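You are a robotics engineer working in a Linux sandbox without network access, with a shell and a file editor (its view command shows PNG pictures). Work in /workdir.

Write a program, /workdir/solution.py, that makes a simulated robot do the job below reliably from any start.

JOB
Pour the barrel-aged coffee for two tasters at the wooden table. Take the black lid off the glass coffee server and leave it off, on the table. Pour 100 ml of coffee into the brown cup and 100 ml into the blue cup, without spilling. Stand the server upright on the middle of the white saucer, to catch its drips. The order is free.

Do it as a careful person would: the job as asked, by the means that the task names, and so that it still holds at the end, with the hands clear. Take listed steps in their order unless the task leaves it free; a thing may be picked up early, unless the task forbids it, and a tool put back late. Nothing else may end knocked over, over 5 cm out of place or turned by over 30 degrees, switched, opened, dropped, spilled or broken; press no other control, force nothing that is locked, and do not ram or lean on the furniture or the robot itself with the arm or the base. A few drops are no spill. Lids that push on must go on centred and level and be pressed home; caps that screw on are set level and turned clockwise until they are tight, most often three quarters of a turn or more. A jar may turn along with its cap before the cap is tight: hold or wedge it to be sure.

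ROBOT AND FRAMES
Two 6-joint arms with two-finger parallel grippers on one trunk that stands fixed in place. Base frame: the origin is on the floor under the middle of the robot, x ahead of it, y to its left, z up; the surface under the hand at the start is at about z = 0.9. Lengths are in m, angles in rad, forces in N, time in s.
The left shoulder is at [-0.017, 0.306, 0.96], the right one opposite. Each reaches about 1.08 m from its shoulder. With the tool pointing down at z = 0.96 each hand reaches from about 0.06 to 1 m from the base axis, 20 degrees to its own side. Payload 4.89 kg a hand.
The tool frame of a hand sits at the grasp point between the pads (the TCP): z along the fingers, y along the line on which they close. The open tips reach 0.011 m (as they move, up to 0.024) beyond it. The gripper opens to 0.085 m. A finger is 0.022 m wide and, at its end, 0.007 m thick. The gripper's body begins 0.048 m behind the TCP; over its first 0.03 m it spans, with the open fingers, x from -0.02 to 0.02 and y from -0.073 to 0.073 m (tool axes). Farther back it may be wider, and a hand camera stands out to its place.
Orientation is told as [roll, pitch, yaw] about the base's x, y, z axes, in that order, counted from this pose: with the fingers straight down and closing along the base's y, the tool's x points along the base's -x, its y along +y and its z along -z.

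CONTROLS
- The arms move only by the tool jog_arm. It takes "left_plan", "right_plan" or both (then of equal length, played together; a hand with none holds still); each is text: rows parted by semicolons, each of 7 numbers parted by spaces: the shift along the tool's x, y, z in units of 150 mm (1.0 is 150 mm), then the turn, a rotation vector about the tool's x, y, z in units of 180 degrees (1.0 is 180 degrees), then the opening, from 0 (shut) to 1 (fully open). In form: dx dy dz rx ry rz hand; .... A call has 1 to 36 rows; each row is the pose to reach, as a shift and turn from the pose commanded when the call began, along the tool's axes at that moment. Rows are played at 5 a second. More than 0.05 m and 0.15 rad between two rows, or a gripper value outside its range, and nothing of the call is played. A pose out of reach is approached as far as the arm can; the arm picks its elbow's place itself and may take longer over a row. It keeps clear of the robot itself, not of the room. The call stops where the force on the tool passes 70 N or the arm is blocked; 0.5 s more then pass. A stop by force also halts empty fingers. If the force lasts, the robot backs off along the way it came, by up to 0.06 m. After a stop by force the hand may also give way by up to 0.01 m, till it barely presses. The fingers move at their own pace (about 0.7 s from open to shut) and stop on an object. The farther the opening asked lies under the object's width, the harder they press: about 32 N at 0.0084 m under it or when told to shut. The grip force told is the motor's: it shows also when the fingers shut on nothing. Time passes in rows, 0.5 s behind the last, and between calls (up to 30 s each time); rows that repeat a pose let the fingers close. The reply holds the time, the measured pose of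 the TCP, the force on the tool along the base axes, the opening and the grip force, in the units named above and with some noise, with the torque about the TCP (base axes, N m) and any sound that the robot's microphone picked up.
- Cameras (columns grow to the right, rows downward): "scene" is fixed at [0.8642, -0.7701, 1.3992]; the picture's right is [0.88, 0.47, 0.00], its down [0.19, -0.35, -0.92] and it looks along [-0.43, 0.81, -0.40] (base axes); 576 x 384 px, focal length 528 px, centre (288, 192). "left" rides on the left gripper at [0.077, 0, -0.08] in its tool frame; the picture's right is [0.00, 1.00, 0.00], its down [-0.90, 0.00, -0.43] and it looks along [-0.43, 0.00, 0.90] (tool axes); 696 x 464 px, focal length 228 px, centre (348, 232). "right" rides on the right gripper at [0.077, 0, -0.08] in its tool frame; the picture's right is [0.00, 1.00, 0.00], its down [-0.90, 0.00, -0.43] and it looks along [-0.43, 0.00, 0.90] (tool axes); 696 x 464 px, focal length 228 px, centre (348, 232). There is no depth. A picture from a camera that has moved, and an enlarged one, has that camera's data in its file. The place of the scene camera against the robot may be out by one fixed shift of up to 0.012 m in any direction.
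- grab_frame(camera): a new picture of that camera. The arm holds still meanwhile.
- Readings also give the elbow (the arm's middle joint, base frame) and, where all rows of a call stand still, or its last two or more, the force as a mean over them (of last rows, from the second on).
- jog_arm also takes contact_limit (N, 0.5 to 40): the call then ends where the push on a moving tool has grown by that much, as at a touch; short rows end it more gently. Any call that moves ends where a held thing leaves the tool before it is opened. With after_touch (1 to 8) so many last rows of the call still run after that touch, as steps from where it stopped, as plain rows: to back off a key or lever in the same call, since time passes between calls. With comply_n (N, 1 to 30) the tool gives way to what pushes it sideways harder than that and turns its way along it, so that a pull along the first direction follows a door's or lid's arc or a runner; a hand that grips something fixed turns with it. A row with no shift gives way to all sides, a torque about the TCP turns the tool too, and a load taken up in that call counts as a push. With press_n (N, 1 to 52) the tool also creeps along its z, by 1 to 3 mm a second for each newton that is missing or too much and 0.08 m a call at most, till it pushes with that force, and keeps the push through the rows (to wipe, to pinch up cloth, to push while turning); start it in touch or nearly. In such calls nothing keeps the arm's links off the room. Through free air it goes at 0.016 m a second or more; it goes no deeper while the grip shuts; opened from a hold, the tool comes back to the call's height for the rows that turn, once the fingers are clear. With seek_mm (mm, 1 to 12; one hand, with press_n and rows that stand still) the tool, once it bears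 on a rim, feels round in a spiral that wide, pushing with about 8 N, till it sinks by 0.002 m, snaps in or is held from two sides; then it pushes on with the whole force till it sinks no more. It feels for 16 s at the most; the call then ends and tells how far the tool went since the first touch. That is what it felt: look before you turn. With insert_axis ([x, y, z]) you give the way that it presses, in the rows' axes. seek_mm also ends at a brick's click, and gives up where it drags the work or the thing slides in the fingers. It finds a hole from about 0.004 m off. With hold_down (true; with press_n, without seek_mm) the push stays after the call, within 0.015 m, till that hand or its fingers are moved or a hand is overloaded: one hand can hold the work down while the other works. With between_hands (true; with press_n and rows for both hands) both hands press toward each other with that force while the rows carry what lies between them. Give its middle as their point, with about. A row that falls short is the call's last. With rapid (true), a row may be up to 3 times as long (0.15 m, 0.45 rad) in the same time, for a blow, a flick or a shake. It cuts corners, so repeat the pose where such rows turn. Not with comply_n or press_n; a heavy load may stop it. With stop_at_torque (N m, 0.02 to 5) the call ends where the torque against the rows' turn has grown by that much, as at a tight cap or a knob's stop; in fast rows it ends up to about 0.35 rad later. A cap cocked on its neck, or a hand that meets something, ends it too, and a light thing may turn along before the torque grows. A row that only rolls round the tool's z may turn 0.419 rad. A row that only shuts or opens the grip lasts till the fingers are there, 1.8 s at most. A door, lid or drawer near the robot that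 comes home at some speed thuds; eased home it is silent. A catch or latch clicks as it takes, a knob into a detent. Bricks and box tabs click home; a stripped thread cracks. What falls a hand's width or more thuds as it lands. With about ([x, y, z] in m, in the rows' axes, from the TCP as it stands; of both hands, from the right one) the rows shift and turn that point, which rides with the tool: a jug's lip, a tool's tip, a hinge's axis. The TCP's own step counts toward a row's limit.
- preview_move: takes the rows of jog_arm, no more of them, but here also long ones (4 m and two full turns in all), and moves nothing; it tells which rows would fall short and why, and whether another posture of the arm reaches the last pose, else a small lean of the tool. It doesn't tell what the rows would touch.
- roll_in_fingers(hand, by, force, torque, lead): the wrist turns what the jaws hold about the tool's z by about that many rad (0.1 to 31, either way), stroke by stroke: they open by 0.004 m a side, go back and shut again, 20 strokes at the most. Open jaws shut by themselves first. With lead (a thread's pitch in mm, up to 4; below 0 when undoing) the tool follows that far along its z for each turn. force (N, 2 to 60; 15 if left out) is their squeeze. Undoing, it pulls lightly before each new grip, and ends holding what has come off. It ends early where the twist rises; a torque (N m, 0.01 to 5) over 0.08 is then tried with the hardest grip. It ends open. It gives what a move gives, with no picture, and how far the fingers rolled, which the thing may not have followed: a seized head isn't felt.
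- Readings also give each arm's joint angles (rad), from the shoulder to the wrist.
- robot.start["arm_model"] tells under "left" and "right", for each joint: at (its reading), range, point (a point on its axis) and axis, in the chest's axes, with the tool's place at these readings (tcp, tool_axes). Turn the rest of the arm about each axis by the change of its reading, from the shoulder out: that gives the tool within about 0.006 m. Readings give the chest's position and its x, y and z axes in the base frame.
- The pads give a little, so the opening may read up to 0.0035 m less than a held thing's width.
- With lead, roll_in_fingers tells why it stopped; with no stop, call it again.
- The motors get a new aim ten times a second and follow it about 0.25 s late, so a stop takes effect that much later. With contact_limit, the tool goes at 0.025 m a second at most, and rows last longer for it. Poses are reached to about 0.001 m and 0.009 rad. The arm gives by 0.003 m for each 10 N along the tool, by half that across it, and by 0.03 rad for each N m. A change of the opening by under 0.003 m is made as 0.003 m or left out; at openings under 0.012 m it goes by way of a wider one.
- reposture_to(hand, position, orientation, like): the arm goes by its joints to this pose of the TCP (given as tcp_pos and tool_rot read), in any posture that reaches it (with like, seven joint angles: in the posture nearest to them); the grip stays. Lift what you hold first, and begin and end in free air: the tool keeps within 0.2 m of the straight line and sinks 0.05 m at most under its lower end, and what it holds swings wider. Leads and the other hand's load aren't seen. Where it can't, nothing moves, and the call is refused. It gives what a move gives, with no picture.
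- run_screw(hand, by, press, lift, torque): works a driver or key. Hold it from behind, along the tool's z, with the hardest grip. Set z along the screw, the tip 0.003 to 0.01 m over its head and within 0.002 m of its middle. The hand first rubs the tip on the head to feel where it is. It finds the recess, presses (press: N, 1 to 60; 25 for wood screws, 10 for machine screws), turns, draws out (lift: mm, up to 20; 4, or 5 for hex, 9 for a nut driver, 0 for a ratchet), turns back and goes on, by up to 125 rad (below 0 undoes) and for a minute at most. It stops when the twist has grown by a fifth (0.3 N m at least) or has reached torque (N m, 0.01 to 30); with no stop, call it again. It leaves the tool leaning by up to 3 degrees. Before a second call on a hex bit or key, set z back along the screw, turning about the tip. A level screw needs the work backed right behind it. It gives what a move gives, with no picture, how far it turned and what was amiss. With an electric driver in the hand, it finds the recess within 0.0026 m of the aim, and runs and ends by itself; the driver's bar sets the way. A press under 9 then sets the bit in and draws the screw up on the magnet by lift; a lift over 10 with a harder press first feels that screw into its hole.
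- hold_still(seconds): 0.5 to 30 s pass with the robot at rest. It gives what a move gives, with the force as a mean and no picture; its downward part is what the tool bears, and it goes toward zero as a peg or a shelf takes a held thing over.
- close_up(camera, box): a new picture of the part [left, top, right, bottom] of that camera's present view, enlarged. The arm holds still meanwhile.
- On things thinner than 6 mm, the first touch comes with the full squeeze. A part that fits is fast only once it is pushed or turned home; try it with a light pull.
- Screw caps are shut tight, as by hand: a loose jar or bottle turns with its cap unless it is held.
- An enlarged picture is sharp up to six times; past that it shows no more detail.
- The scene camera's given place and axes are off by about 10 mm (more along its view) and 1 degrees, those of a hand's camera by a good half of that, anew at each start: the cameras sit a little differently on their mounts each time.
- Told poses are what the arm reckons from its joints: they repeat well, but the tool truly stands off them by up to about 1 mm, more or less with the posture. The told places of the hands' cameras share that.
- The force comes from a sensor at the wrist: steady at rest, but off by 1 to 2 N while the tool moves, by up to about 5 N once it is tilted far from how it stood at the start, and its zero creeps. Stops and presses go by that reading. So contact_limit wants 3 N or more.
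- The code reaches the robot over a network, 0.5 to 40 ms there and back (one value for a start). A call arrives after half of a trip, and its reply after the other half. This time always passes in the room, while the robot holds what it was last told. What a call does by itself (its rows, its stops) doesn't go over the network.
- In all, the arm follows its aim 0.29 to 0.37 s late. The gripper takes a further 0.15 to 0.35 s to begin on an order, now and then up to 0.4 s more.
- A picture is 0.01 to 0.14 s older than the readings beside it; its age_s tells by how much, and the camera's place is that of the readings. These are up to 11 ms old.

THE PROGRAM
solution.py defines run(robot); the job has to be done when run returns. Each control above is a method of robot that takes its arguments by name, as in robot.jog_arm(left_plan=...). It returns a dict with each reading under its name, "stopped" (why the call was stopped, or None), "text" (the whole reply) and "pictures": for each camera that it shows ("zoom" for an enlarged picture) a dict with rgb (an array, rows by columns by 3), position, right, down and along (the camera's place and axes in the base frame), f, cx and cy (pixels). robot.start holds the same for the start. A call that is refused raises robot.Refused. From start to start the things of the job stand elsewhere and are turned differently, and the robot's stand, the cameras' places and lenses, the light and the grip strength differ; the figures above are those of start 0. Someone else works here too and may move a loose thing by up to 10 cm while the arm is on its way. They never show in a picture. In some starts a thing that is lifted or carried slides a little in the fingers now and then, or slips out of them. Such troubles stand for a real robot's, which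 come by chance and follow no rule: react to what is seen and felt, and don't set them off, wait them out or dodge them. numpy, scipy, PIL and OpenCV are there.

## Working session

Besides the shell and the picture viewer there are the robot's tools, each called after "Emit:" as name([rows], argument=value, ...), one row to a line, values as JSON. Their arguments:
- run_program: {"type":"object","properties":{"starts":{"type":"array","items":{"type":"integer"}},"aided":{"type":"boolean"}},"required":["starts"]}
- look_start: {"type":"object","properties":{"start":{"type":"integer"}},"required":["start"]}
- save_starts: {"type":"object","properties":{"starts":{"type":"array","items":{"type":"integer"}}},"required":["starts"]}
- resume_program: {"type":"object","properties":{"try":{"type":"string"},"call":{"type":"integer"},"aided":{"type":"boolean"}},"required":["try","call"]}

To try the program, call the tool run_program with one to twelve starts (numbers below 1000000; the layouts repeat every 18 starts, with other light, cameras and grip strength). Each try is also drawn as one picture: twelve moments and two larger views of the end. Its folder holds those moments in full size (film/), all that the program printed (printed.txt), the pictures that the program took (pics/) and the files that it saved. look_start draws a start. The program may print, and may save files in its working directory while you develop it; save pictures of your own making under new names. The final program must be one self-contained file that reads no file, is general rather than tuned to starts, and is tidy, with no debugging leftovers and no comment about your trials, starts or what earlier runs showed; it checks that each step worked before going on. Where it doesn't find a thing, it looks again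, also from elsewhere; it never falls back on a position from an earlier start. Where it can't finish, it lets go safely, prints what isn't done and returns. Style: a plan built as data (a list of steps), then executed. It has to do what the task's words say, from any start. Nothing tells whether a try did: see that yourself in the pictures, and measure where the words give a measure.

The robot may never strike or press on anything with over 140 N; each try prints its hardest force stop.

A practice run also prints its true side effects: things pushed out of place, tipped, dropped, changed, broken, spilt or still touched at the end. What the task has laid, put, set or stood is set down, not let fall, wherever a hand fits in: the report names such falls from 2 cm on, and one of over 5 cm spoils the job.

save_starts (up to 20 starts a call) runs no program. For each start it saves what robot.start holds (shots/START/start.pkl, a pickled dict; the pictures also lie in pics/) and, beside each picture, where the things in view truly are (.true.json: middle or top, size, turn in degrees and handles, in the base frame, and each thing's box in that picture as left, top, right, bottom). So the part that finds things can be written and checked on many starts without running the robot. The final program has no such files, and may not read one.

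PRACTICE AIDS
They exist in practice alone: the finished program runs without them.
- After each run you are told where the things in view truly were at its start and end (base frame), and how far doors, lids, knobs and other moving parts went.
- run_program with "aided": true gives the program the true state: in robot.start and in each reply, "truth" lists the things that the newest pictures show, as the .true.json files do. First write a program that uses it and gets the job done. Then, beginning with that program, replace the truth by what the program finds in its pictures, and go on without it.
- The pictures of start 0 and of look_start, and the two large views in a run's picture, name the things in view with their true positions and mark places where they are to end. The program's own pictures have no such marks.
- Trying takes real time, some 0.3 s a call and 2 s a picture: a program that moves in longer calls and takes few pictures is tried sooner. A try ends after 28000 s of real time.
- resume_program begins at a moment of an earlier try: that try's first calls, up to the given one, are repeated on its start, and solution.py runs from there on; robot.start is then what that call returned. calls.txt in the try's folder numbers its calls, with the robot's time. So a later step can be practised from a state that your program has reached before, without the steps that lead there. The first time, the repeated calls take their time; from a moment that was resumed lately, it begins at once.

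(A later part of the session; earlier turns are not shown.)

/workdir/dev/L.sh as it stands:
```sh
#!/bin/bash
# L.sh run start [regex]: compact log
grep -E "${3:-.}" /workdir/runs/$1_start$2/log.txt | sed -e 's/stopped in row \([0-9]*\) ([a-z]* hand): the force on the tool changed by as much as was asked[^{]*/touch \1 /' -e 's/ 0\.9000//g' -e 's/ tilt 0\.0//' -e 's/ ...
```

Emit:
run_program(starts=[7,11,13,3,14,5], aided=true)

```text
start 7: the program ran to its end; ended at 468 s after 301 calls; force stops 0; side effects: none; picture: runs/027_start7/film.png
truly, at the start (base frame, m): coffee server middle [0.797, 0.154, 0.96], turned -128.0 degrees; coffee cup middle [1.036, -0.084, 0.929], turned 116.0 degrees; coffee cup middle [0.791, -0.21, 0.929], turned 40.0 degrees; saucer middle [0.385, -0.077, 0.91], turned -128.0 degrees; teaspoon middle [0.57, -0.33, 0.907], turned -6.0 degrees; kitchen scale tare button middle [0.474, 0.075, 0.919], slid to -0.0 (shut 0.0, open 0.002); kitchen scale middle [0.56, 0.13, 0.909], turned -90.0 degrees
truly, at the end (base frame, m): coffee server middle [0.389, -0.086, 0.971], turned 109.0 degrees; coffee cup middle [1.036, -0.084, 0.929], turned 116.0 degrees; coffee cup middle [0.791, -0.21, 0.929], turned 40.0 degrees; saucer middle [0.385, -0.077, 0.91], turned -128.0 degrees; teaspoon middle [0.57, -0.33, 0.907], turned -6.0 degrees
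truly, parts that move: kitchen scale tare button slides from 0 (shut) to 2 (open) mm: -0 at the start, -0 to -0 on the way, -0 at the end
A cup holds 99 ml.
A cup holds 99 ml.
Done.

start 11: the program ran to its end; ended at 1306 s after 906 calls; force stops 0; side effects: none; picture: runs/027_start11/film.png
truly, at the start (base frame, m): coffee server middle [0.907, 0.151, 0.96], turned 152.0 degrees; coffee cup middle [1.002, -0.045, 0.929], turned -35.0 degrees; coffee cup middle [1.03, -0.216, 0.929], turned 11.0 degrees; saucer middle [0.397, 0.02, 0.91], turned 76.0 degrees; kitchen scale tare button middle [0.474, 0.175, 0.919], slid to -0.0 (shut 0.0, open 0.002); kitchen scale middle [0.56, 0.23, 0.909], turned -90.0 degrees
truly, at the end (base frame, m): coffee server middle [0.411, -0.164, 0.96], turned -61.0 degrees; coffee cup middle [1.002, -0.045, 0.929], turned -35.0 degrees; coffee cup middle [1.03, -0.216, 0.929], turned 11.0 degrees; saucer middle [0.397, 0.02, 0.91], turned 76.0 degrees; kitchen scale tare button middle [0.474, 0.175, 0.919], slid to -0.0 (shut 0.0, open 0.002); kitchen scale middle [0.56, 0.23, 0.909], turned -90.0 degrees
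truly, parts that move: kitchen scale tare button slides from 0 (shut) to 2 (open) mm: -0 at the start, -0 to -0 on the way, -0 at the end
A cup holds 100 ml.
Could not pour 100 ml into the other cup: no grip brings the server to where it has to go.
Could not pour 100 ml into the other cup: no grip brings the server to where it has to go.
Could not pour 100 ml into the other cup: no grip brings the server to where it has to go.
Could not pour 100 ml into the other cup: no grip brings the server to where it has to go.
Could not pour 100 ml into the other cup: no grip brings the server to where it has to go.
Not done: pour 100 ml into the other cup; stand the server on the middle of the saucer; take the hands clear.

start 13: the program ran to its end; ended at 488 s after 296 calls; force stops 0; side effects: none; picture: runs/027_start13/film.png
truly, at the start (base frame, m): coffee server middle [0.571, -0.244, 0.96], turned 169.0 degrees; coffee cup middle [0.292, 0.061, 0.929], turned -154.0 degrees; coffee cup middle [0.64, 0.115, 0.929], turned 128.0 degrees; saucer middle [1.059, 0.11, 0.91], turned 64.0 degrees; server lid middle [0.56, -0.242, 1.017], turned 170.0 degrees; coffee bag middle [0.542, 0.331, 0.992], turned 71.0 degrees
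truly, at the end (base frame, m): coffee server middle [1.048, 0.109, 0.971], turned 0.0 degrees; coffee cup middle [0.292, 0.061, 0.929], turned -154.0 degrees; coffee cup middle [0.64, 0.115, 0.929], turned 126.0 degrees; saucer middle [1.059, 0.11, 0.91], turned 64.0 degrees; coffee bag middle [0.542, 0.331, 0.992], turned 71.0 degrees; server lid middle [0.401, -0.241, 0.911], turned 170.0 degrees
truly, parts that move: kitchen scale tare button slides from 0 (shut) to 2 (open) mm: -0 at the start, -0 to -0 on the way, -0 at the end
A cup holds 100 ml.
A cup holds 102 ml.
Done.

start 3: the program ran to its end; ended at 529 s after 318 calls; force stops 0; side effects: none; picture: runs/027_start3/film.png
truly, at the start (base frame, m): coffee server middle [0.634, 0.107, 0.96], turned -161.0 degrees; coffee cup middle [0.288, 0.05, 0.929], turned 121.0 degrees; coffee cup middle [0.345, 0.322, 0.929], turned 101.0 degrees; saucer middle [0.942, 0.055, 0.91], turned 58.0 degrees; coffee bag middle [0.508, 0.381, 0.992], turned 71.0 degrees; server lid middle [0.624, 0.103, 1.017], turned -161.0 degrees
truly, at the end (base frame, m): coffee server middle [0.935, 0.064, 0.971], turned -52.0 degrees; coffee cup middle [0.288, 0.05, 0.929], turned 121.0 degrees; coffee cup middle [0.345, 0.322, 0.929], turned 101.0 degrees; saucer middle [0.942, 0.056, 0.91], turned 60.0 degrees; coffee bag middle [0.508, 0.381, 0.992], turned 71.0 degrees
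truly, parts that move: kitchen scale tare button slides from 0 (shut) to 2 (open) mm: -0 at the start, -0 to -0 on the way, -0 at the end
Could not pour 100 ml into one cup: the handle is not between the fingers.
A cup holds 100 ml.
A cup holds 99 ml.
Done.

start 14: the program ran to its end; ended at 407 s after 254 calls; force stops 0; side effects: none; picture: runs/027_start14/film.png
truly, at the start (base frame, m): coffee server middle [0.87, 0.207, 0.96], turned 117.0 degrees; coffee cup middle [0.977, -0.024, 0.929], turned -43.0 degrees; coffee cup middle [0.754, 0.029, 0.929], turned -171.0 degrees; saucer middle [0.282, -0.075, 0.91], turned -90.0 degrees; kitchen scale tare button middle [0.474, 0.175, 0.919], slid to -0.0 (shut 0.0, open 0.002); kitchen scale middle [0.56, 0.23, 0.909], turned -90.0 degrees; teaspoon middle [0.57, -0.23, 0.907], turned -6.0 degrees
truly, at the end (base frame, m): coffee server middle [0.287, -0.084, 0.971], turned 108.0 degrees; coffee cup middle [0.977, -0.024, 0.929], turned -43.0 degrees; coffee cup middle [0.754, 0.029, 0.929], turned -171.0 degrees; saucer middle [0.282, -0.075, 0.91], turned -90.0 degrees; kitchen scale middle [0.56, 0.23, 0.909], turned -90.0 degrees
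truly, parts that move: kitchen scale tare button slides from 0 (shut) to 2 (open) mm: -0 at the start, -0 to -0 on the way, -0 at the end
A cup holds 101 ml.
A cup holds 99 ml.
Done.

start 5: the program ran to its end; ended at 450 s after 256 calls; force stops 0; side effects: none; picture: runs/027_start5/film.png
truly, at the start (base frame, m): coffee server middle [0.377, -0.104, 0.96], turned 27.0 degrees; coffee cup middle [0.395, 0.2, 0.929], turned -4.0 degrees; coffee cup middle [0.727, -0.035, 0.929], turned -134.0 degrees; saucer middle [1.002, 0.078, 0.91], turned -114.0 degrees; server lid middle [0.387, -0.099, 1.017], turned 27.0 degrees; coffee bag middle [0.563, 0.331, 0.992], turned 71.0 degrees
truly, at the end (base frame, m): coffee server middle [0.994, 0.067, 0.971], turned 53.0 degrees; coffee cup middle [0.395, 0.2, 0.929], turned -4.0 degrees; coffee cup middle [0.727, -0.035, 0.929], turned -134.0 degrees; saucer middle [1.002, 0.078, 0.91], turned -113.0 degrees; server lid middle [0.497, -0.219, 0.911], turned 27.0 degrees; coffee bag middle [0.563, 0.331, 0.992], turned 71.0 degrees
truly, parts that move: kitchen scale tare button slides from 0 (shut) to 2 (open) mm: -0 at the start, -0 to -0 on the way, -0 at the end
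Could not pour 100 ml into one cup: the server is not where it was.
A cup holds 98 ml.
A cup holds 99 ml.
Done.
```

```bash
cd /workdir; W=190 dev/L.sh 027 11 '>|!|held|PREVIEW|STOP' | head -90
```

```text
[38 54s] > identify
[38 54s] > grasp_lid left 0.8934 0.1575 1.0379 az 160.0 tilt 164.0
[45 72s] STOP touch 5 {'left': ([0.8884, 0.159, 1.0372], [-0.2, 0.0, 1.9], 0.0645)}
[48 76s] grip left 0 -> 0.0453 [0.8884, 0.1589, 1.0417] [0.3, -0.2, 3.5]
[48 76s] > lay_lid_down left
[52 82s] STOP touch 7 {'left': ([0.811, 0.3013, 0.935], [-0.8, 0.0, 2.1], 0.0453)}
[53 84s] grip left 0.064 -> 0.0639 [0.811, 0.3013, 0.935] [-0.3, 0.1, 1.1]
[56 87s] > pick_up_server
[56 87s] > slide_server
[56 87s] > reach_handle ('left', 1, None)
[65 106s] grip left 0.03 -> 0.03 [0.9377, 0.1331, 1.0493] [-0.8, 0.2, 0.7]
[68 112s] grip left 0 -> 0.0096 [0.9552, 0.1247, 1.0081] [-0.6, -0.7, 1.7]
[70 117s] > let_go ('left', 1, None)
[71 119s] grip left 0.03 -> 0.0303 [0.8323, -0.0139, 1.0103] [-0.5, 0.5, 0.9]
[74 124s] grip left 0.085 -> 0.0849 [0.8099, 0.005, 1.0727] [-0.4, 0.4, 1.1]
[79 130s] > reach_handle ('right', 1, '+1/p16/s24')
[88 142s] grip right 0.021 -> 0.0207 [0.8252, -0.0644, 0.9975] [2.8, 0.3, 1.6]
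[91 146s] grip right 0 -> 0.0108 [0.8357, -0.0342, 0.9864] [1.8, 0.4, 1.7]
[92 148s] grip right 0.0145 -> 0.0141 [0.8357, -0.0342, 0.9864] [2.3, 0.7, 1.8]
[95 152s] grip right 0 -> 0.0105 [0.8397, -0.0245, 0.9822] [3.1, -0.1, 2.1]
[100 156s] held right 1 0.7847 0.0278 1.0025 az -38.6 tilt 1.4 share 0.57 moved [ 2.9 -2.9 2.9] [-0.5 -1.5 2. ] T(0.7846 0.0296 0.9990 az -42 tilt 0)
[100 156s] > carry 1.0546 -0.2852 1.0160 az -80.0
[102 165s] > watch cup 1.0421 -0.2143 az 0.0
[106 171s] held right 1 1.0497 -0.2886 1.0137 az -80.8 tilt 3.1 share 0.67 moved [ 1.7 -4. -3. ] [-3.2 -0.2 -0.7] T(1.0536 -0.2868 1.0080 az -83 tilt 3)
[163 254s] > stand_aside
[163 254s] > carry 0.7000 -0.0500 0.9900 az -40.0
[169 273s] > set_down 0.7000 -0.0500 az -40.0
[170 273s] held right 1 0.6974 -0.0529 0.9912 az -38.8 tilt 0.9 share 0.70 moved [-0.1 -3.2 0.2] [-1.1 -0.3 1.3] T(0.6976 -0.0504 0.9880 az -42 tilt 1)
[174 277s] STOP touch 8 {'right': ([0.7552, -0.1048, 0.982], [4.1, 0.6, 0.8], 0.0105)}
[174 277s] > let_go ('right', 1, None)
[175 280s] grip right 0.0145 -> 0.0147 [0.7554, -0.1047, 0.982] [3.3, 0.8, 1.6]
[178 283s] grip right 0.021 -> 0.0207 [0.751, -0.1146, 0.9848] [3.3, 0.8, 1.8]
[181 288s] grip right 0.085 -> 0.0852 [0.73, -0.1673, 0.9991] [3.8, 0.6, 1.3]
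[186 295s] > pick_up_server
[186 295s] > reach_handle ('right', -1, '+1/p16/s0')
[200 313s] grip right 0.021 -> 0.0207 [0.7194, -0.1347, 0.9943] [2.6, 1.0, -0.2]
[203 318s] grip right 0 -> 0.0108 [0.7441, -0.1129, 0.9847] [2.1, 1.7, -0.5]
[204 320s] grip right 0.0145 -> 0.0144 [0.7441, -0.1129, 0.9848] [2.4, 1.2, -0.3]
[207 323s] grip right 0 -> 0.0105 [0.7515, -0.1056, 0.9821] [2.3, 0.6, -0.3]
[212 327s] held right 1 0.6996 -0.0516 1.0022 az -41.4 tilt 1.1 share 0.49 moved [ 1.2 -5. 2.2] [-1.3 -0.4 2.5] T(0.6997 -0.0483 0.9980 az -43 tilt 1)
[212 327s] > stand_aside
[212 327s] > carry 0.7000 -0.1300 0.9900 az -100.0
[214 335s] > set_down 0.7000 -0.1300 az -100.0
[215 335s] held right 1 0.7006 -0.1316 0.9892 az -100.8 tilt 0.5 share 0.53 moved [ 1.1 1.3 -0.2] [-0. 0.1 -0.9] T(0.7023 -0.1299 0.9860 az -102 tilt 0)
[221 341s] STOP touch 7 {'right': ([0.6801, -0.2023, 0.9814], [-0.4, 2.3, -6.7], 0.0108)}
[221 341s] > let_go ('right', -1, None)
[222 343s] grip right 0.0145 -> 0.0147 [0.6801, -0.2023, 0.9814] [-0.5, 2.2, -2.9]
[225 346s] grip right 0.021 -> 0.0207 [0.6702, -0.1992, 0.9846] [-0.5, 2.4, -2.7]
[228 351s] grip right 0.085 -> 0.0852 [0.6142, -0.1856, 0.9984] [-0.3, 1.9, -3.0]
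[233 356s] > pick_up_server
[233 356s] > reach_handle ('left', -1, '+1/p16/s0')
[245 374s] grip left 0.021 -> 0.0213 [0.6405, -0.1911, 0.9942] [-0.1, -2.5, 1.0]
[248 378s] grip left 0 -> 0.0108 [0.6724, -0.2003, 0.9848] [0.8, -3.2, 0.4]
[249 381s] grip left 0.0145 -> 0.0141 [0.6724, -0.2003, 0.9848] [0.1, -2.4, 0.5]
[252 384s] grip left 0 -> 0.0108 [0.6826, -0.202, 0.9826] [0.3, -3.7, 0.2]
[257 388s] held left 1 0.7021 -0.1253 1.0029 az -99.4 tilt 1.2 share 0.50 moved [-2.3 -2.9 2.3] [-1.2 0.2 1.7] T(0.7020 -0.1279 1.0000 az -100 tilt 0)
[257 388s] > stand_aside
[257 388s] > carry 0.7000 -0.1300 0.9900 az -160.0
[259 397s] > set_down 0.7000 -0.1300 az -160.0
[260 397s] held left 1 0.6986 -0.1296 0.9897 az -159.7 tilt 0.9 share 0.42 moved [ 0.8 -1. -0.1] [-0.6 -0.6 0.4] T(0.6987 -0.1303 0.9850 az -161 tilt 1)
[264 402s] STOP touch 6 {'left': ([0.6238, -0.1489, 0.9822], [-2.2, 0.5, -5.1], 0.0105)}
[264 402s] > let_go ('left', -1, None)
[265 404s] grip left 0.0145 -> 0.0147 [0.6238, -0.1489, 0.9823] [-2.0, 0.7, -2.1]
[268 407s] grip left 0.021 -> 0.0207 [0.6211, -0.1387, 0.9847] [-1.8, 0.7, -2.4]
[271 412s] grip left 0.085 -> 0.0849 [0.6061, -0.0835, 0.9991] [-2.2, 1.0, -2.7]
[316 482s] > identify
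[316 482s] > pick_up_server
[316 482s] > reach_handle ('right', 1, '-1/p16/s0')
[325 500s] grip right 0.021 -> 0.0216 [0.6422, -0.2001, 0.9943] [4.6, -0.6, 4.1]
[328 504s] grip right 0 -> 0.0108 [0.6308, -0.1682, 0.9845] [4.1, -0.9, 4.2]
[329 506s] grip right 0.0145 -> 0.0141 [0.6308, -0.1682, 0.9845] [4.1, -0.5, 4.1]
[332 510s] grip right 0 -> 0.0105 [0.6266, -0.1588, 0.9822] [4.8, -0.1, 4.3]
[337 514s] held right 1 0.6987 -0.1317 1.0005 az -162.2 tilt 2.3 share 0.51 moved [-0.8 3.5 0.9] [ 2.5 0.1 -0. ] T(0.6977 -0.1305 0.9990 az -162 tilt 0)
[337 514s] > stand_aside
[337 514s] > carry 0.7000 -0.1300 0.9900 az -160.0
[339 519s] > set_down 0.7000 -0.1300 az -160.0
[340 519s] held right 1 0.7002 -0.1302 0.9909 az -160.7 tilt 0.6 share 0.48 moved [ 0.2 -0.3 0.4] [-0.6 0.1 -0.5] T(0.7006 -0.1321 0.9870 az -160 tilt 2)
[344 523s] STOP touch 6 {'right': ([0.6308, -0.1624, 0.9843], [4.9, -0.4, 0.3], 0.0105)}
[344 523s] > let_go ('right', 1, None)
[345 525s] grip right 0.0145 -> 0.0147 [0.6306, -0.1624, 0.9844] [4.5, -0.5, 4.5]
[348 528s] grip right 0.021 -> 0.0207 [0.635, -0.172, 0.9859] [4.6, -0.7, 4.6]
[351 533s] grip right 0.085 -> 0.0852 [0.6588, -0.2248, 1.0017] [4.7, -0.3, 4.7]
[356 540s] > pick_up_server
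[356 540s] > reach_handle ('left', -1, '+1/p23/s0')
[368 556s] grip left 0.021 -> 0.0213 [0.6166, -0.1148, 1.0009] [-2.0, 1.5, -2.0]
[371 561s] grip left 0 -> 0.0105 [0.628, -0.1466, 0.987] [-2.3, 1.7, -1.9]
[372 563s] grip left 0.0145 -> 0.0147 [0.6279, -0.1465, 0.987] [-1.8, 1.7, -1.7]
[375 566s] grip left 0 -> 0.0111 [0.6306, -0.1533, 0.9835] [-2.1, 1.1, -0.3]
[380 570s] held left 1 0.7011 -0.1342 0.9996 az -159.1 tilt 3.3 share 0.47 moved [2.7 1.6 0.3] [-0.8 -3. -2. ] T(0.7042 -0.1340 0.9930 az -154 tilt 3)
[380 570s] > stand_aside
```

```bash
cd /workdir; W=190 dev/L.sh 027 3 '>|!|stands|grip|STOP' | sed -n 1,45p; echo; W=190 dev/L.sh 027 5 '>|!|stands|grip|STOP' | sed -n 1,30p
```

```text
[38 53s] > identify
[38 53s] stands right 10 0.6234 0.1031 az 19.1 share 0.62 moved [-0.6 1.1 0. ] [ 0. 0. 19.1] T(0.6233 0.1033 az 19 tilt 0)
[38 53s] > grasp_lid left 0.6234 0.1031 1.0355 az 160.0 tilt 180.0
[45 70s] STOP touch 5 {'left': ([0.6238, 0.1038, 1.0349], [0.8, -0.8, 2.2], 0.0644)}
[48 73s] grip left 0 -> 0.0456 [0.6231, 0.1032, 1.0396] [-0.4, -3.4, 3.7]
[48 73s] > lay_lid_down left
[52 79s] STOP touch 6 {'left': ([0.6516, 0.263, 0.9331], [-0.1, -0.3, 2.4], 0.0456)}
[53 81s] grip left 0.064 -> 0.0636 [0.6516, 0.2629, 0.9331] [-0.1, -0.4, 1.1]
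[56 84s] > pick_up_server
[56 84s] > reach_handle ('right', 1, '+1/p23/s0')
[63 110s] stands right 1 0.6213 0.1046 az 18.8 share 0.58 moved [-1.4 2.2 0. ] [ 0. 0. -0.3] T(0.6233 0.1033 az 19 tilt 0)
[66 112s] stands right 1 0.6212 0.1059 az 17.7 share 0.53 moved [0.2 1.2 0. ] [ 0. 0. -1.] T(0.6233 0.1033 az 19 tilt 0)
[69 116s] grip right 0.021 -> 0.0212 [0.7051, 0.081, 1.0008] [-0.2, 0.6, -0.4]
[72 121s] grip right 0 -> 0.0 [0.6982, 0.113, 0.9869] [-0.8, 0.4, 0.6]
[72 121s] > let_go ('right', 1, '+1/p23/s0')
[73 123s] grip right 0.0145 -> 0.0148 [0.6982, 0.113, 0.9869] [-0.5, 0.5, 1.0]
[76 126s] grip right 0.021 -> 0.0208 [0.6999, 0.1049, 0.9903] [-0.7, 0.5, 0.2]
[79 131s] grip right 0.085 -> 0.0852 [0.7131, 0.05, 1.0135] [0.1, 0.7, -0.2]
[79 131s] ! reach_handle: the handle is not between the fingers
[79 131s] ! pick_up_server: the handle is not between the fingers
[117 187s] > identify
[117 187s] stands right 10 0.6215 0.1097 az 26.1 share 0.68 moved [ 1.5 -0.3 0. ] [ 0. 0. 26.1] T(0.6218 0.1100 az 26 tilt 0)
[117 187s] > pick_up_server
[117 187s] > reach_handle ('right', 1, '+1/p23/s12')
[120 214s] stands right 1 0.6184 0.1108 az 26.2 share 0.62 moved [-2.4 2.4 0. ] [0. 0. 0.] T(0.6218 0.1100 az 26 tilt 0)
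[123 215s] stands right 1 0.6181 0.1112 az 26.6 share 0.52 moved [-0.1 0.5 0. ] [0. 0. 0.4] T(0.6218 0.1100 az 26 tilt 0)
[126 219s] grip right 0.021 -> 0.0208 [0.7142, 0.1048, 1.0031] [-0.7, -0.1, 0.1]
[129 224s] grip right 0 -> 0.0108 [0.6951, 0.1324, 0.9874] [-0.3, -0.2, 0.4]
[130 226s] grip right 0.0145 -> 0.0144 [0.6951, 0.1325, 0.9875] [-0.2, -0.7, 0.3]
[133 229s] grip right 0 -> 0.0108 [0.6909, 0.1384, 0.9831] [1.1, 0.8, 0.3]
[138 233s] > carry 0.2930 0.1321 0.9910 az 80.0
[140 241s] > watch cup 0.2805 0.0612 az 0.0
[196 325s] > stand_aside
[196 325s] > carry 0.4200 -0.0900 0.9900 az 120.0
[200 345s] > set_down 0.4200 -0.0900 az 120.0
[205 350s] STOP touch 7 {'right': ([0.3886, -0.0189, 0.9829], [-0.5, 0.2, -4.4], 0.0108)}
[205 350s] > let_go ('right', 1, None)
[206 352s] grip right 0.0145 -> 0.014 [0.3887, -0.019, 0.9829] [-0.3, -0.1, -0.2]
[209 355s] grip right 0.021 -> 0.0212 [0.3943, -0.0137, 0.9865] [-0.5, -0.2, 0.1]
[212 360s] grip right 0.085 -> 0.0848 [0.4396, 0.0208, 1.0118] [-1.1, -0.2, -0.2]
[213 360s] stands right 1 0.4194 -0.0920 az 120.7 share 0.56 moved [-1.5 1.5 0. ] [0. 0. 0.7] T(0.4228 -0.0897 az 121 tilt 0)
[217 366s] > pick_up_server
[217 366s] > reach_handle ('right', -1, '-1/p16/s0')
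[225 377s] stands right 1 0.4227 -0.0885 az 120.9 share 0.55 moved [ 1.4 -4.6 0. ] [0. 0. 0.2] T(0.4228 -0.0897 az 121 tilt 0)
[228 380s] stands right 1 0.4233 -0.0881 az 121.0 share 0.68 moved [-0. -0.8 0. ] [0. 0. 0.] T(0.4228 -0.0897 az 121 tilt 0)

[38 55s] > identify
[38 55s] stands right 10 0.3854 -0.0994 az -152.9 share 0.53 moved [-2.6 -1.4 0. ] [ -0. -0. -152.9] T(0.3871 -0.0989 az -153 tilt 0)
[38 55s] > grasp_lid right 0.3854 -0.0994 1.0355 az -160.0 tilt 180.0
[45 72s] STOP touch 5 {'right': ([0.3855, -0.1008, 1.0351], [0.2, 0.1, 1.6], 0.0645)}
[48 75s] grip right 0 -> 0.0451 [0.3853, -0.1004, 1.0398] [-2.2, 1.2, 2.8]
[48 75s] > lay_lid_down right
[52 81s] STOP touch 6 {'right': ([0.4954, -0.2191, 0.9334], [0.1, 0.4, 1.8], 0.0451)}
[53 83s] grip right 0.064 -> 0.0648 [0.4963, -0.2197, 0.9331] [0.3, -0.2, 0.6]
[56 85s] > pick_up_server
[56 85s] > reach_handle ('left', -1, '+1/p8/s0')
[66 120s] stands left 1 0.3877 -0.0993 az -57.0 share 0.00 moved [-2.1 0.9 0. ] [ 0. 0. 95.8] T(0.3881 -0.0999 az -153 tilt 0)
[66 120s] ! reach_handle: the server is not where it was
[66 120s] ! pick_up_server: the server is not where it was
[107 183s] > identify
[107 183s] stands right 10 0.3867 -0.1008 az -153.3 share 0.61 moved [-1.3 -2.8 0. ] [ -0. -0. -153.3] T(0.3881 -0.0999 az -153 tilt 0)
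[107 183s] > pick_up_server
[107 183s] > reach_handle ('left', -1, '+1/p16/s0')
[113 218s] stands left 1 0.3880 -0.0998 az -153.1 share 0.47 moved [-1.6 -0.3 0. ] [0. 0. 0.2] T(0.3881 -0.0999 az -153 tilt 0)
[116 220s] stands left 1 0.3873 -0.0994 az -153.3 share 0.59 moved [ 0.4 -0.7 0. ] [ 0. 0. -0.2] T(0.3881 -0.0999 az -153 tilt 0)
[119 224s] grip left 0.021 -> 0.0213 [0.2983, -0.088, 0.9935] [3.7, 2.1, 1.7]
[122 229s] grip left 0 -> 0.0108 [0.312, -0.1182, 0.985] [3.4, 2.9, 2.8]
[123 231s] grip left 0.0145 -> 0.0143 [0.312, -0.1182, 0.985] [4.0, 2.4, 2.4]
[126 235s] grip left 0 -> 0.0105 [0.3163, -0.1274, 0.9821] [1.6, 0.9, 1.9]
[131 238s] > carry 0.6562 -0.0814 0.9910 az -150.0
[133 244s] > watch cup 0.7185 -0.0454 az 0.0
[181 314s] > carry 0.3843 0.1314 0.9910 az -110.0
[187 334s] > watch cup 0.4089 0.1990 az 0.0
[227 403s] > carry 1.0039 0.0760 0.9740 az -130.0
[233 418s] > watch saucer 1.0039 0.0760 az 0.0
[236 423s] > set_down 1.0028 0.0769 0.9090 az -130.0
```

View /workdir/runs/027_start11/film.png

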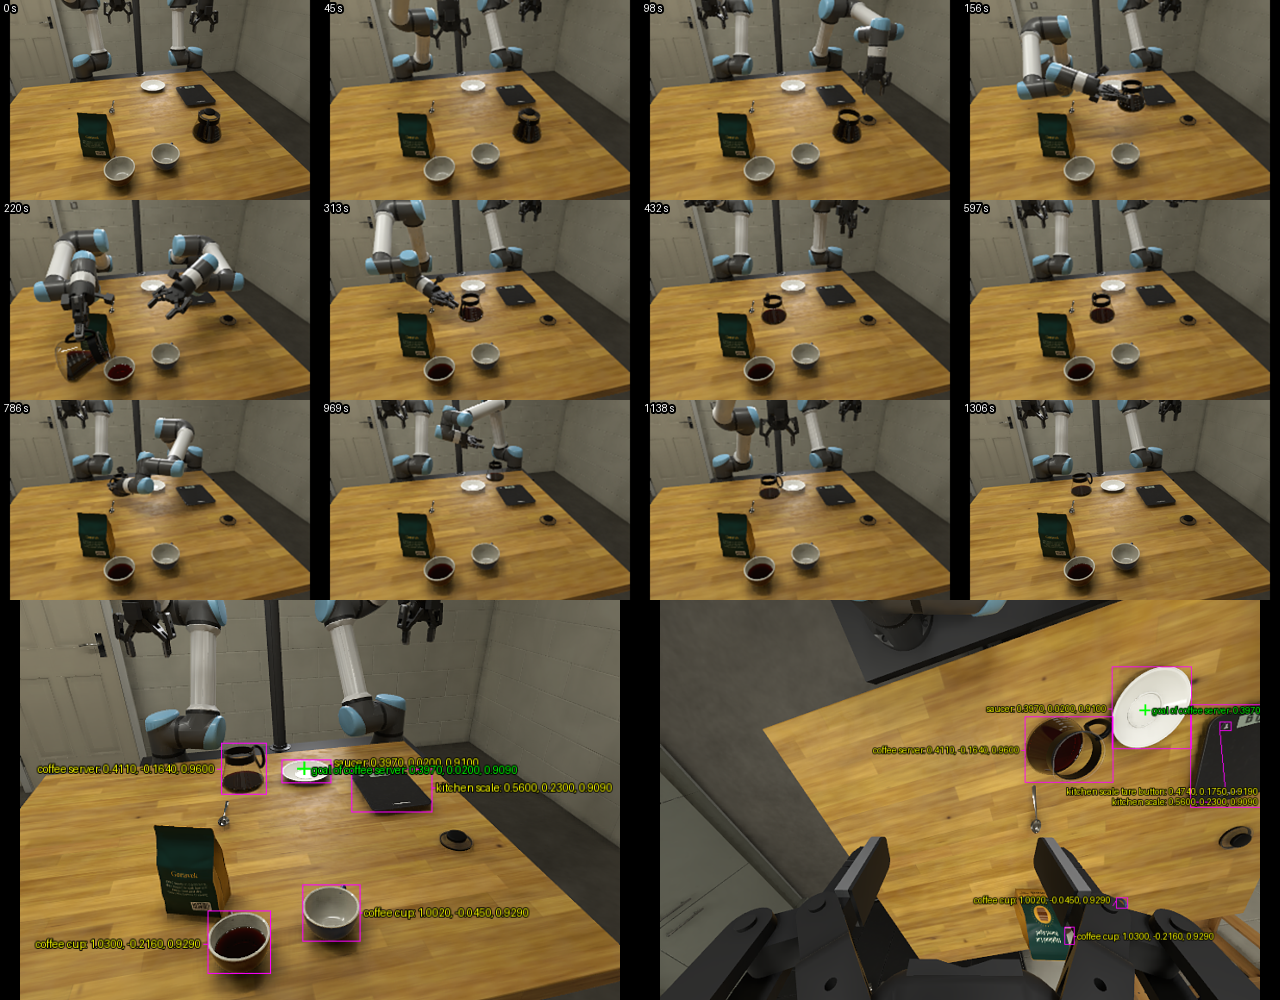

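```bash
cd /workdir; cat dev/mock.py; cat dev/p7.py; cat dev/mockall.sh
```

```text
import sys,pickle,glob,time,traceback
src=''.join(open(f).read() for f in sorted(glob.glob('src/*.py'))); exec(compile(src,'all.py','exec')); open('/tmp/all.py','w').write(src)
import linecache; linecache.cache['all.py']=(len(src),None,src.splitlines(True),'all.py')
np.set_printoptions(precision=2,suppress=True,linewidth=200)
L=pickle.load(open('dev/layouts.pkl','rb'))
class Robot:
    class Refused(Exception): pass
    def __init__(s,i):
        st=pickle.load(open(f'shots/{i}/start.pkl','rb')); s.q={h:np.delete(st[h+'_joint angles'],2) for h in HANDS}; s.w={h:0.085 for h in HANDS}; s.start=s.read(); s.n=0; s.mingap=1; s.rows=0
    def read(s,stopped=None):
        r={'stopped':stopped}
        for h in HANDS:
            T=forward(h,s.q[h]); r[h+'_tcp_pos']=T[:3,3]; r[h+'_tool_rot']=Rotation.from_matrix((T@FINGERS_DOWN)[:3,:3]).as_euler('xyz'); r[h+'_joint angles']=np.insert(s.q[h],2,0); r[h+'_gripper_width']=s.w[h]
        return r
    def jog_arm(s,left_plan=None,right_plan=None,contact_limit=None,**k):
        h='left' if left_plan else 'right'; rows=np.array([[float(a) for a in r.split()] for r in (left_plan or right_plan).split(';')]); s.n+=1; s.rows+=len(rows)
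        assert len(rows)<=36
        T0=forward(h,s.q[h]); P=np.array([T0]+[T0@nudge(r[:6]*ROW_UNITS) for r in rows]); d=offset(P[:-1],P[1:])
        assert norm(d[:,:3]).max()<0.05 and norm(d[:,3:]).max()<0.15
        down=contact_limit and P[-1][2,3]<T0[2,3]-0.005 and norm(P[-1][:2,3]-T0[:2,3])<0.003
        if down: P=np.array([T0,up(0.008)@P[-1]])
        for T in P[1:]:
            q=inverse(h,np.sign(s.q[h][4]),T)
            if np.isnan(q[0]): s.log.append('UNREACH'); continue
            if np.abs(q-s.q[h]).max()>1.2: s.log.append('JUMP')
            s.q[h]=q
            j=s.job
            if j.cups:
                sp=replace(j.space(h),posts=j.posts(['server'])); g=float(sp.gap(q))
                if g<0.002 and T[2,3]>0.97: s.log.append('near%.0f'%(g*200)*1)
                s.mingap=min(s.mingap,g)
        o=rows[-1,6]*0.085; s.w[h]=o if o>0 else (0.045 if s.w[h]>0.04 else 0.011)
        return s.read('as much as was asked' if down else None)
    def preview_move(s,**k): return {'text':'every row is in reach','stopped':None}
    def reposture_to(s,hand,like,**k): s.q[hand]=np.delete(like,2); return s.read()
class FV:
    def __init__(s,cam,eye): s.camera=cam; s.eye=eye; s.wood_colour=np.ones(3)
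Body.look=lambda s,h: FV(h,(s.tool(h)@CAMERA_MOUNT)[:3,3]); Body.zoom=lambda s,v,*a:v
fit_outline=lambda views,kind,frame,*a:(frame,1.0)
def search(views,kind,**k): return [(GRID[k['allowed']].mean(0),1.0)]
def coffee_in(view,cup):
    j=R.job; key=tuple(cup[:2,3]); t=np.degrees(np.arccos(min(1,j.held_server()[2,2]))) if j.hold else 0
    left=min(R.left,np.interp(t,[40,50,60,65,70,75,80,85,90,95],[640,490,330,260,195,140,90,50,20,0])); R.vol[key]=R.vol.get(key,0)+R.left-left; R.left=left; return R.vol[key]
def identify(s,views):
    l=R.l
    if s.server is None: s.server=standing(*l['server'])
    s.cups=[standing(*c[:2]) for c in l['cups']]; s.saucer=standing(*l['saucer']); B=l['server'][0]>0.7
    s.bare=(GRID[...,0]>0.2)&(GRID[...,0]<1.2)&((GRID[...,1]<0.39)&(GRID[...,1]>-0.65) if B else (GRID[...,1]>-0.39))
    for n,x,y,a,size in l['other']:
        if 'bag' in n: s.bag=np.array([x,y])
        d=GRID-(x,y); s.bare&=~((abs(d@[np.cos(a),np.sin(a)])<size[0]/2)&(abs(d@[-np.sin(a),np.cos(a)])<size[1]/2))
Scene.identify=identify
_init=Job.__init__
def init(s,r): _init(s,r); r.job=s
Job.__init__=init
def hid(h):
    z=h.grip[:3,2]; g=np.linalg.inv(HOOKED@turn(Y,-rad(10)))@h.grip; z=g[:3,2]
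    return '%s%+d/%+d/p%.0f/s%.0f'%(h.hand[0].upper(),h.wrist,np.sign(z[1]),abs(np.degrees(np.arcsin(z[2]))),abs(np.degrees(np.arctan(z[0]/z[1]))))
ID={id(h):hid(h) for h in HOOKS}
fit_held=lambda v,f:(f,1.0); fit_standing=lambda v,f:(f,1.0); spot=lambda v,k,a:standing(*GRID[a].mean(0))
Body.wait=lambda s,t:None
_lo=Scene.lookouts
def lo(s,*a):
    r=_lo(s,*a); s._sight=r[1][:1].sum(); return r
Scene.lookouts=lo
_w=Scene.watch
def w(s,h,kind,*a):
    r=_w(s,h,kind,*a); R.log.append('%s%.1f'%(kind[0],s._sight)); return r
Scene.watch=w
_ca=Job.carry
def ca(s,f):
    _ca(s,f)
    if f[2,3]>1.005: R.log.append('HIGH%.0f'%(f[2,3]*1000-991))
Job.carry=ca
_rh=Job.reach_handle
def rh(s,hold,*a): R.log.append(ID.get(id(hold),'pinch '+hold.hand)); return _rh(s,hold,*a)
Job.reach_handle=rh
import builtins
def print(*a): R.log.append(' '.join(map(str,a)).replace('A cup holds ',''))
def perturbed(l,rng):
    l=pickle.loads(pickle.dumps(l))
    for _ in range(100):
        k=rng.integers(4); d=heading(rng.uniform(0,7))[:2]*rng.uniform(0.05,0.1)
        P=[np.array(l['server'][:2]),*[np.array(c[:2]) for c in l['cups']],np.array(l['saucer'])]; p=P[k]+d
        O=[np.array(o[1:3]) for o in l['other']]
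        if min(norm(p-x) for i,x in enumerate(P+O) if i!=k)>0.16 and 0.27<p[0]<1.06 and -0.32<p[1]<0.32:
            if k==0: l['server']=(*p,l['server'][2]+rng.uniform(-0.5,0.5))
            elif k==3: l['saucer']=p
            else: l['cups'][k-1]=(*p,0)
            R.log.append(f'moved {k} to {p}'); return l
    return l
for a in sys.argv[1:]:
    n=int(a); i=n%18; R=Robot(i); R.log=[]; R.l=L[i] if n<18 else perturbed(L[i],np.random.default_rng(n)); R.left=300; R.vol={}; t=time.time()
    try: run(R)
    except Exception: traceback.print_exc(limit=-3)
    builtins.print(n,'%.0fs calls %d rows %d gap %.0f'%(time.time()-t,R.n,R.rows,R.mingap*1000),*[x for k,x in enumerate(R.log) if k==0 or x!=R.log[k-1]],flush=True)
import sys; args=sys.argv[1:]; sys.argv=sys.argv[:1]
exec(open('dev/mock.py').read())
P=builtins.print
_sa=Job.stand_aside
def sa(s,f):
    hold,now=s.hold,s.held_server(); fr=s.stands(0.085); e=hold.ease_standing(s.work_space(hold.hand),fr)
    P('aside',R.log,'now',now[:3,3],np.degrees(azimuth_of(now)),s.body.joints(hold.hand),'gap',s.space(hold.hand).gap(s.body.joints(hold.hand),hold.grip),len(fr),(e>0.015).sum(),((e>0.015)&hold.linked(now,fr)).sum(),s.least_risk)
    try: _sa(s,f)
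    except Trouble: raise SystemExit
Job.stand_aside=sa
_ca2=Job.carry
def ca2(s,f):
    try: _ca2(s,f)
    except NoWay as e: q=s.hold.joints(f); P('  noway',e,f[:3,3],np.degrees(azimuth_of(f)).round(),q,s.space(s.hold.hand).gap(q,s.hold.grip)); raise
Job.carry=ca2
i=int(args[0]); R=Robot(i); R.log=[]; R.l=L[i]; R.left=300; R.vol={}
run(R); P(R.log)
#!/bin/bash
cd /workdir; export OMP_NUM_THREADS=1 OPENBLAS_NUM_THREADS=1
echo "$@" | tr ' ' '\n' | xargs -P2 -I{} sh -c 'timeout 150 python3 dev/mock.py {} || echo {} TIMEOUT' 2>&1 | sed 's/ 99 ml.//g; s/calls.*gap -[0-9]*//; s/ c1.0/ c/g; s/\/s0//g; s/Could not [^:]*:/!/g' | sort -n | cut -c1-300
```

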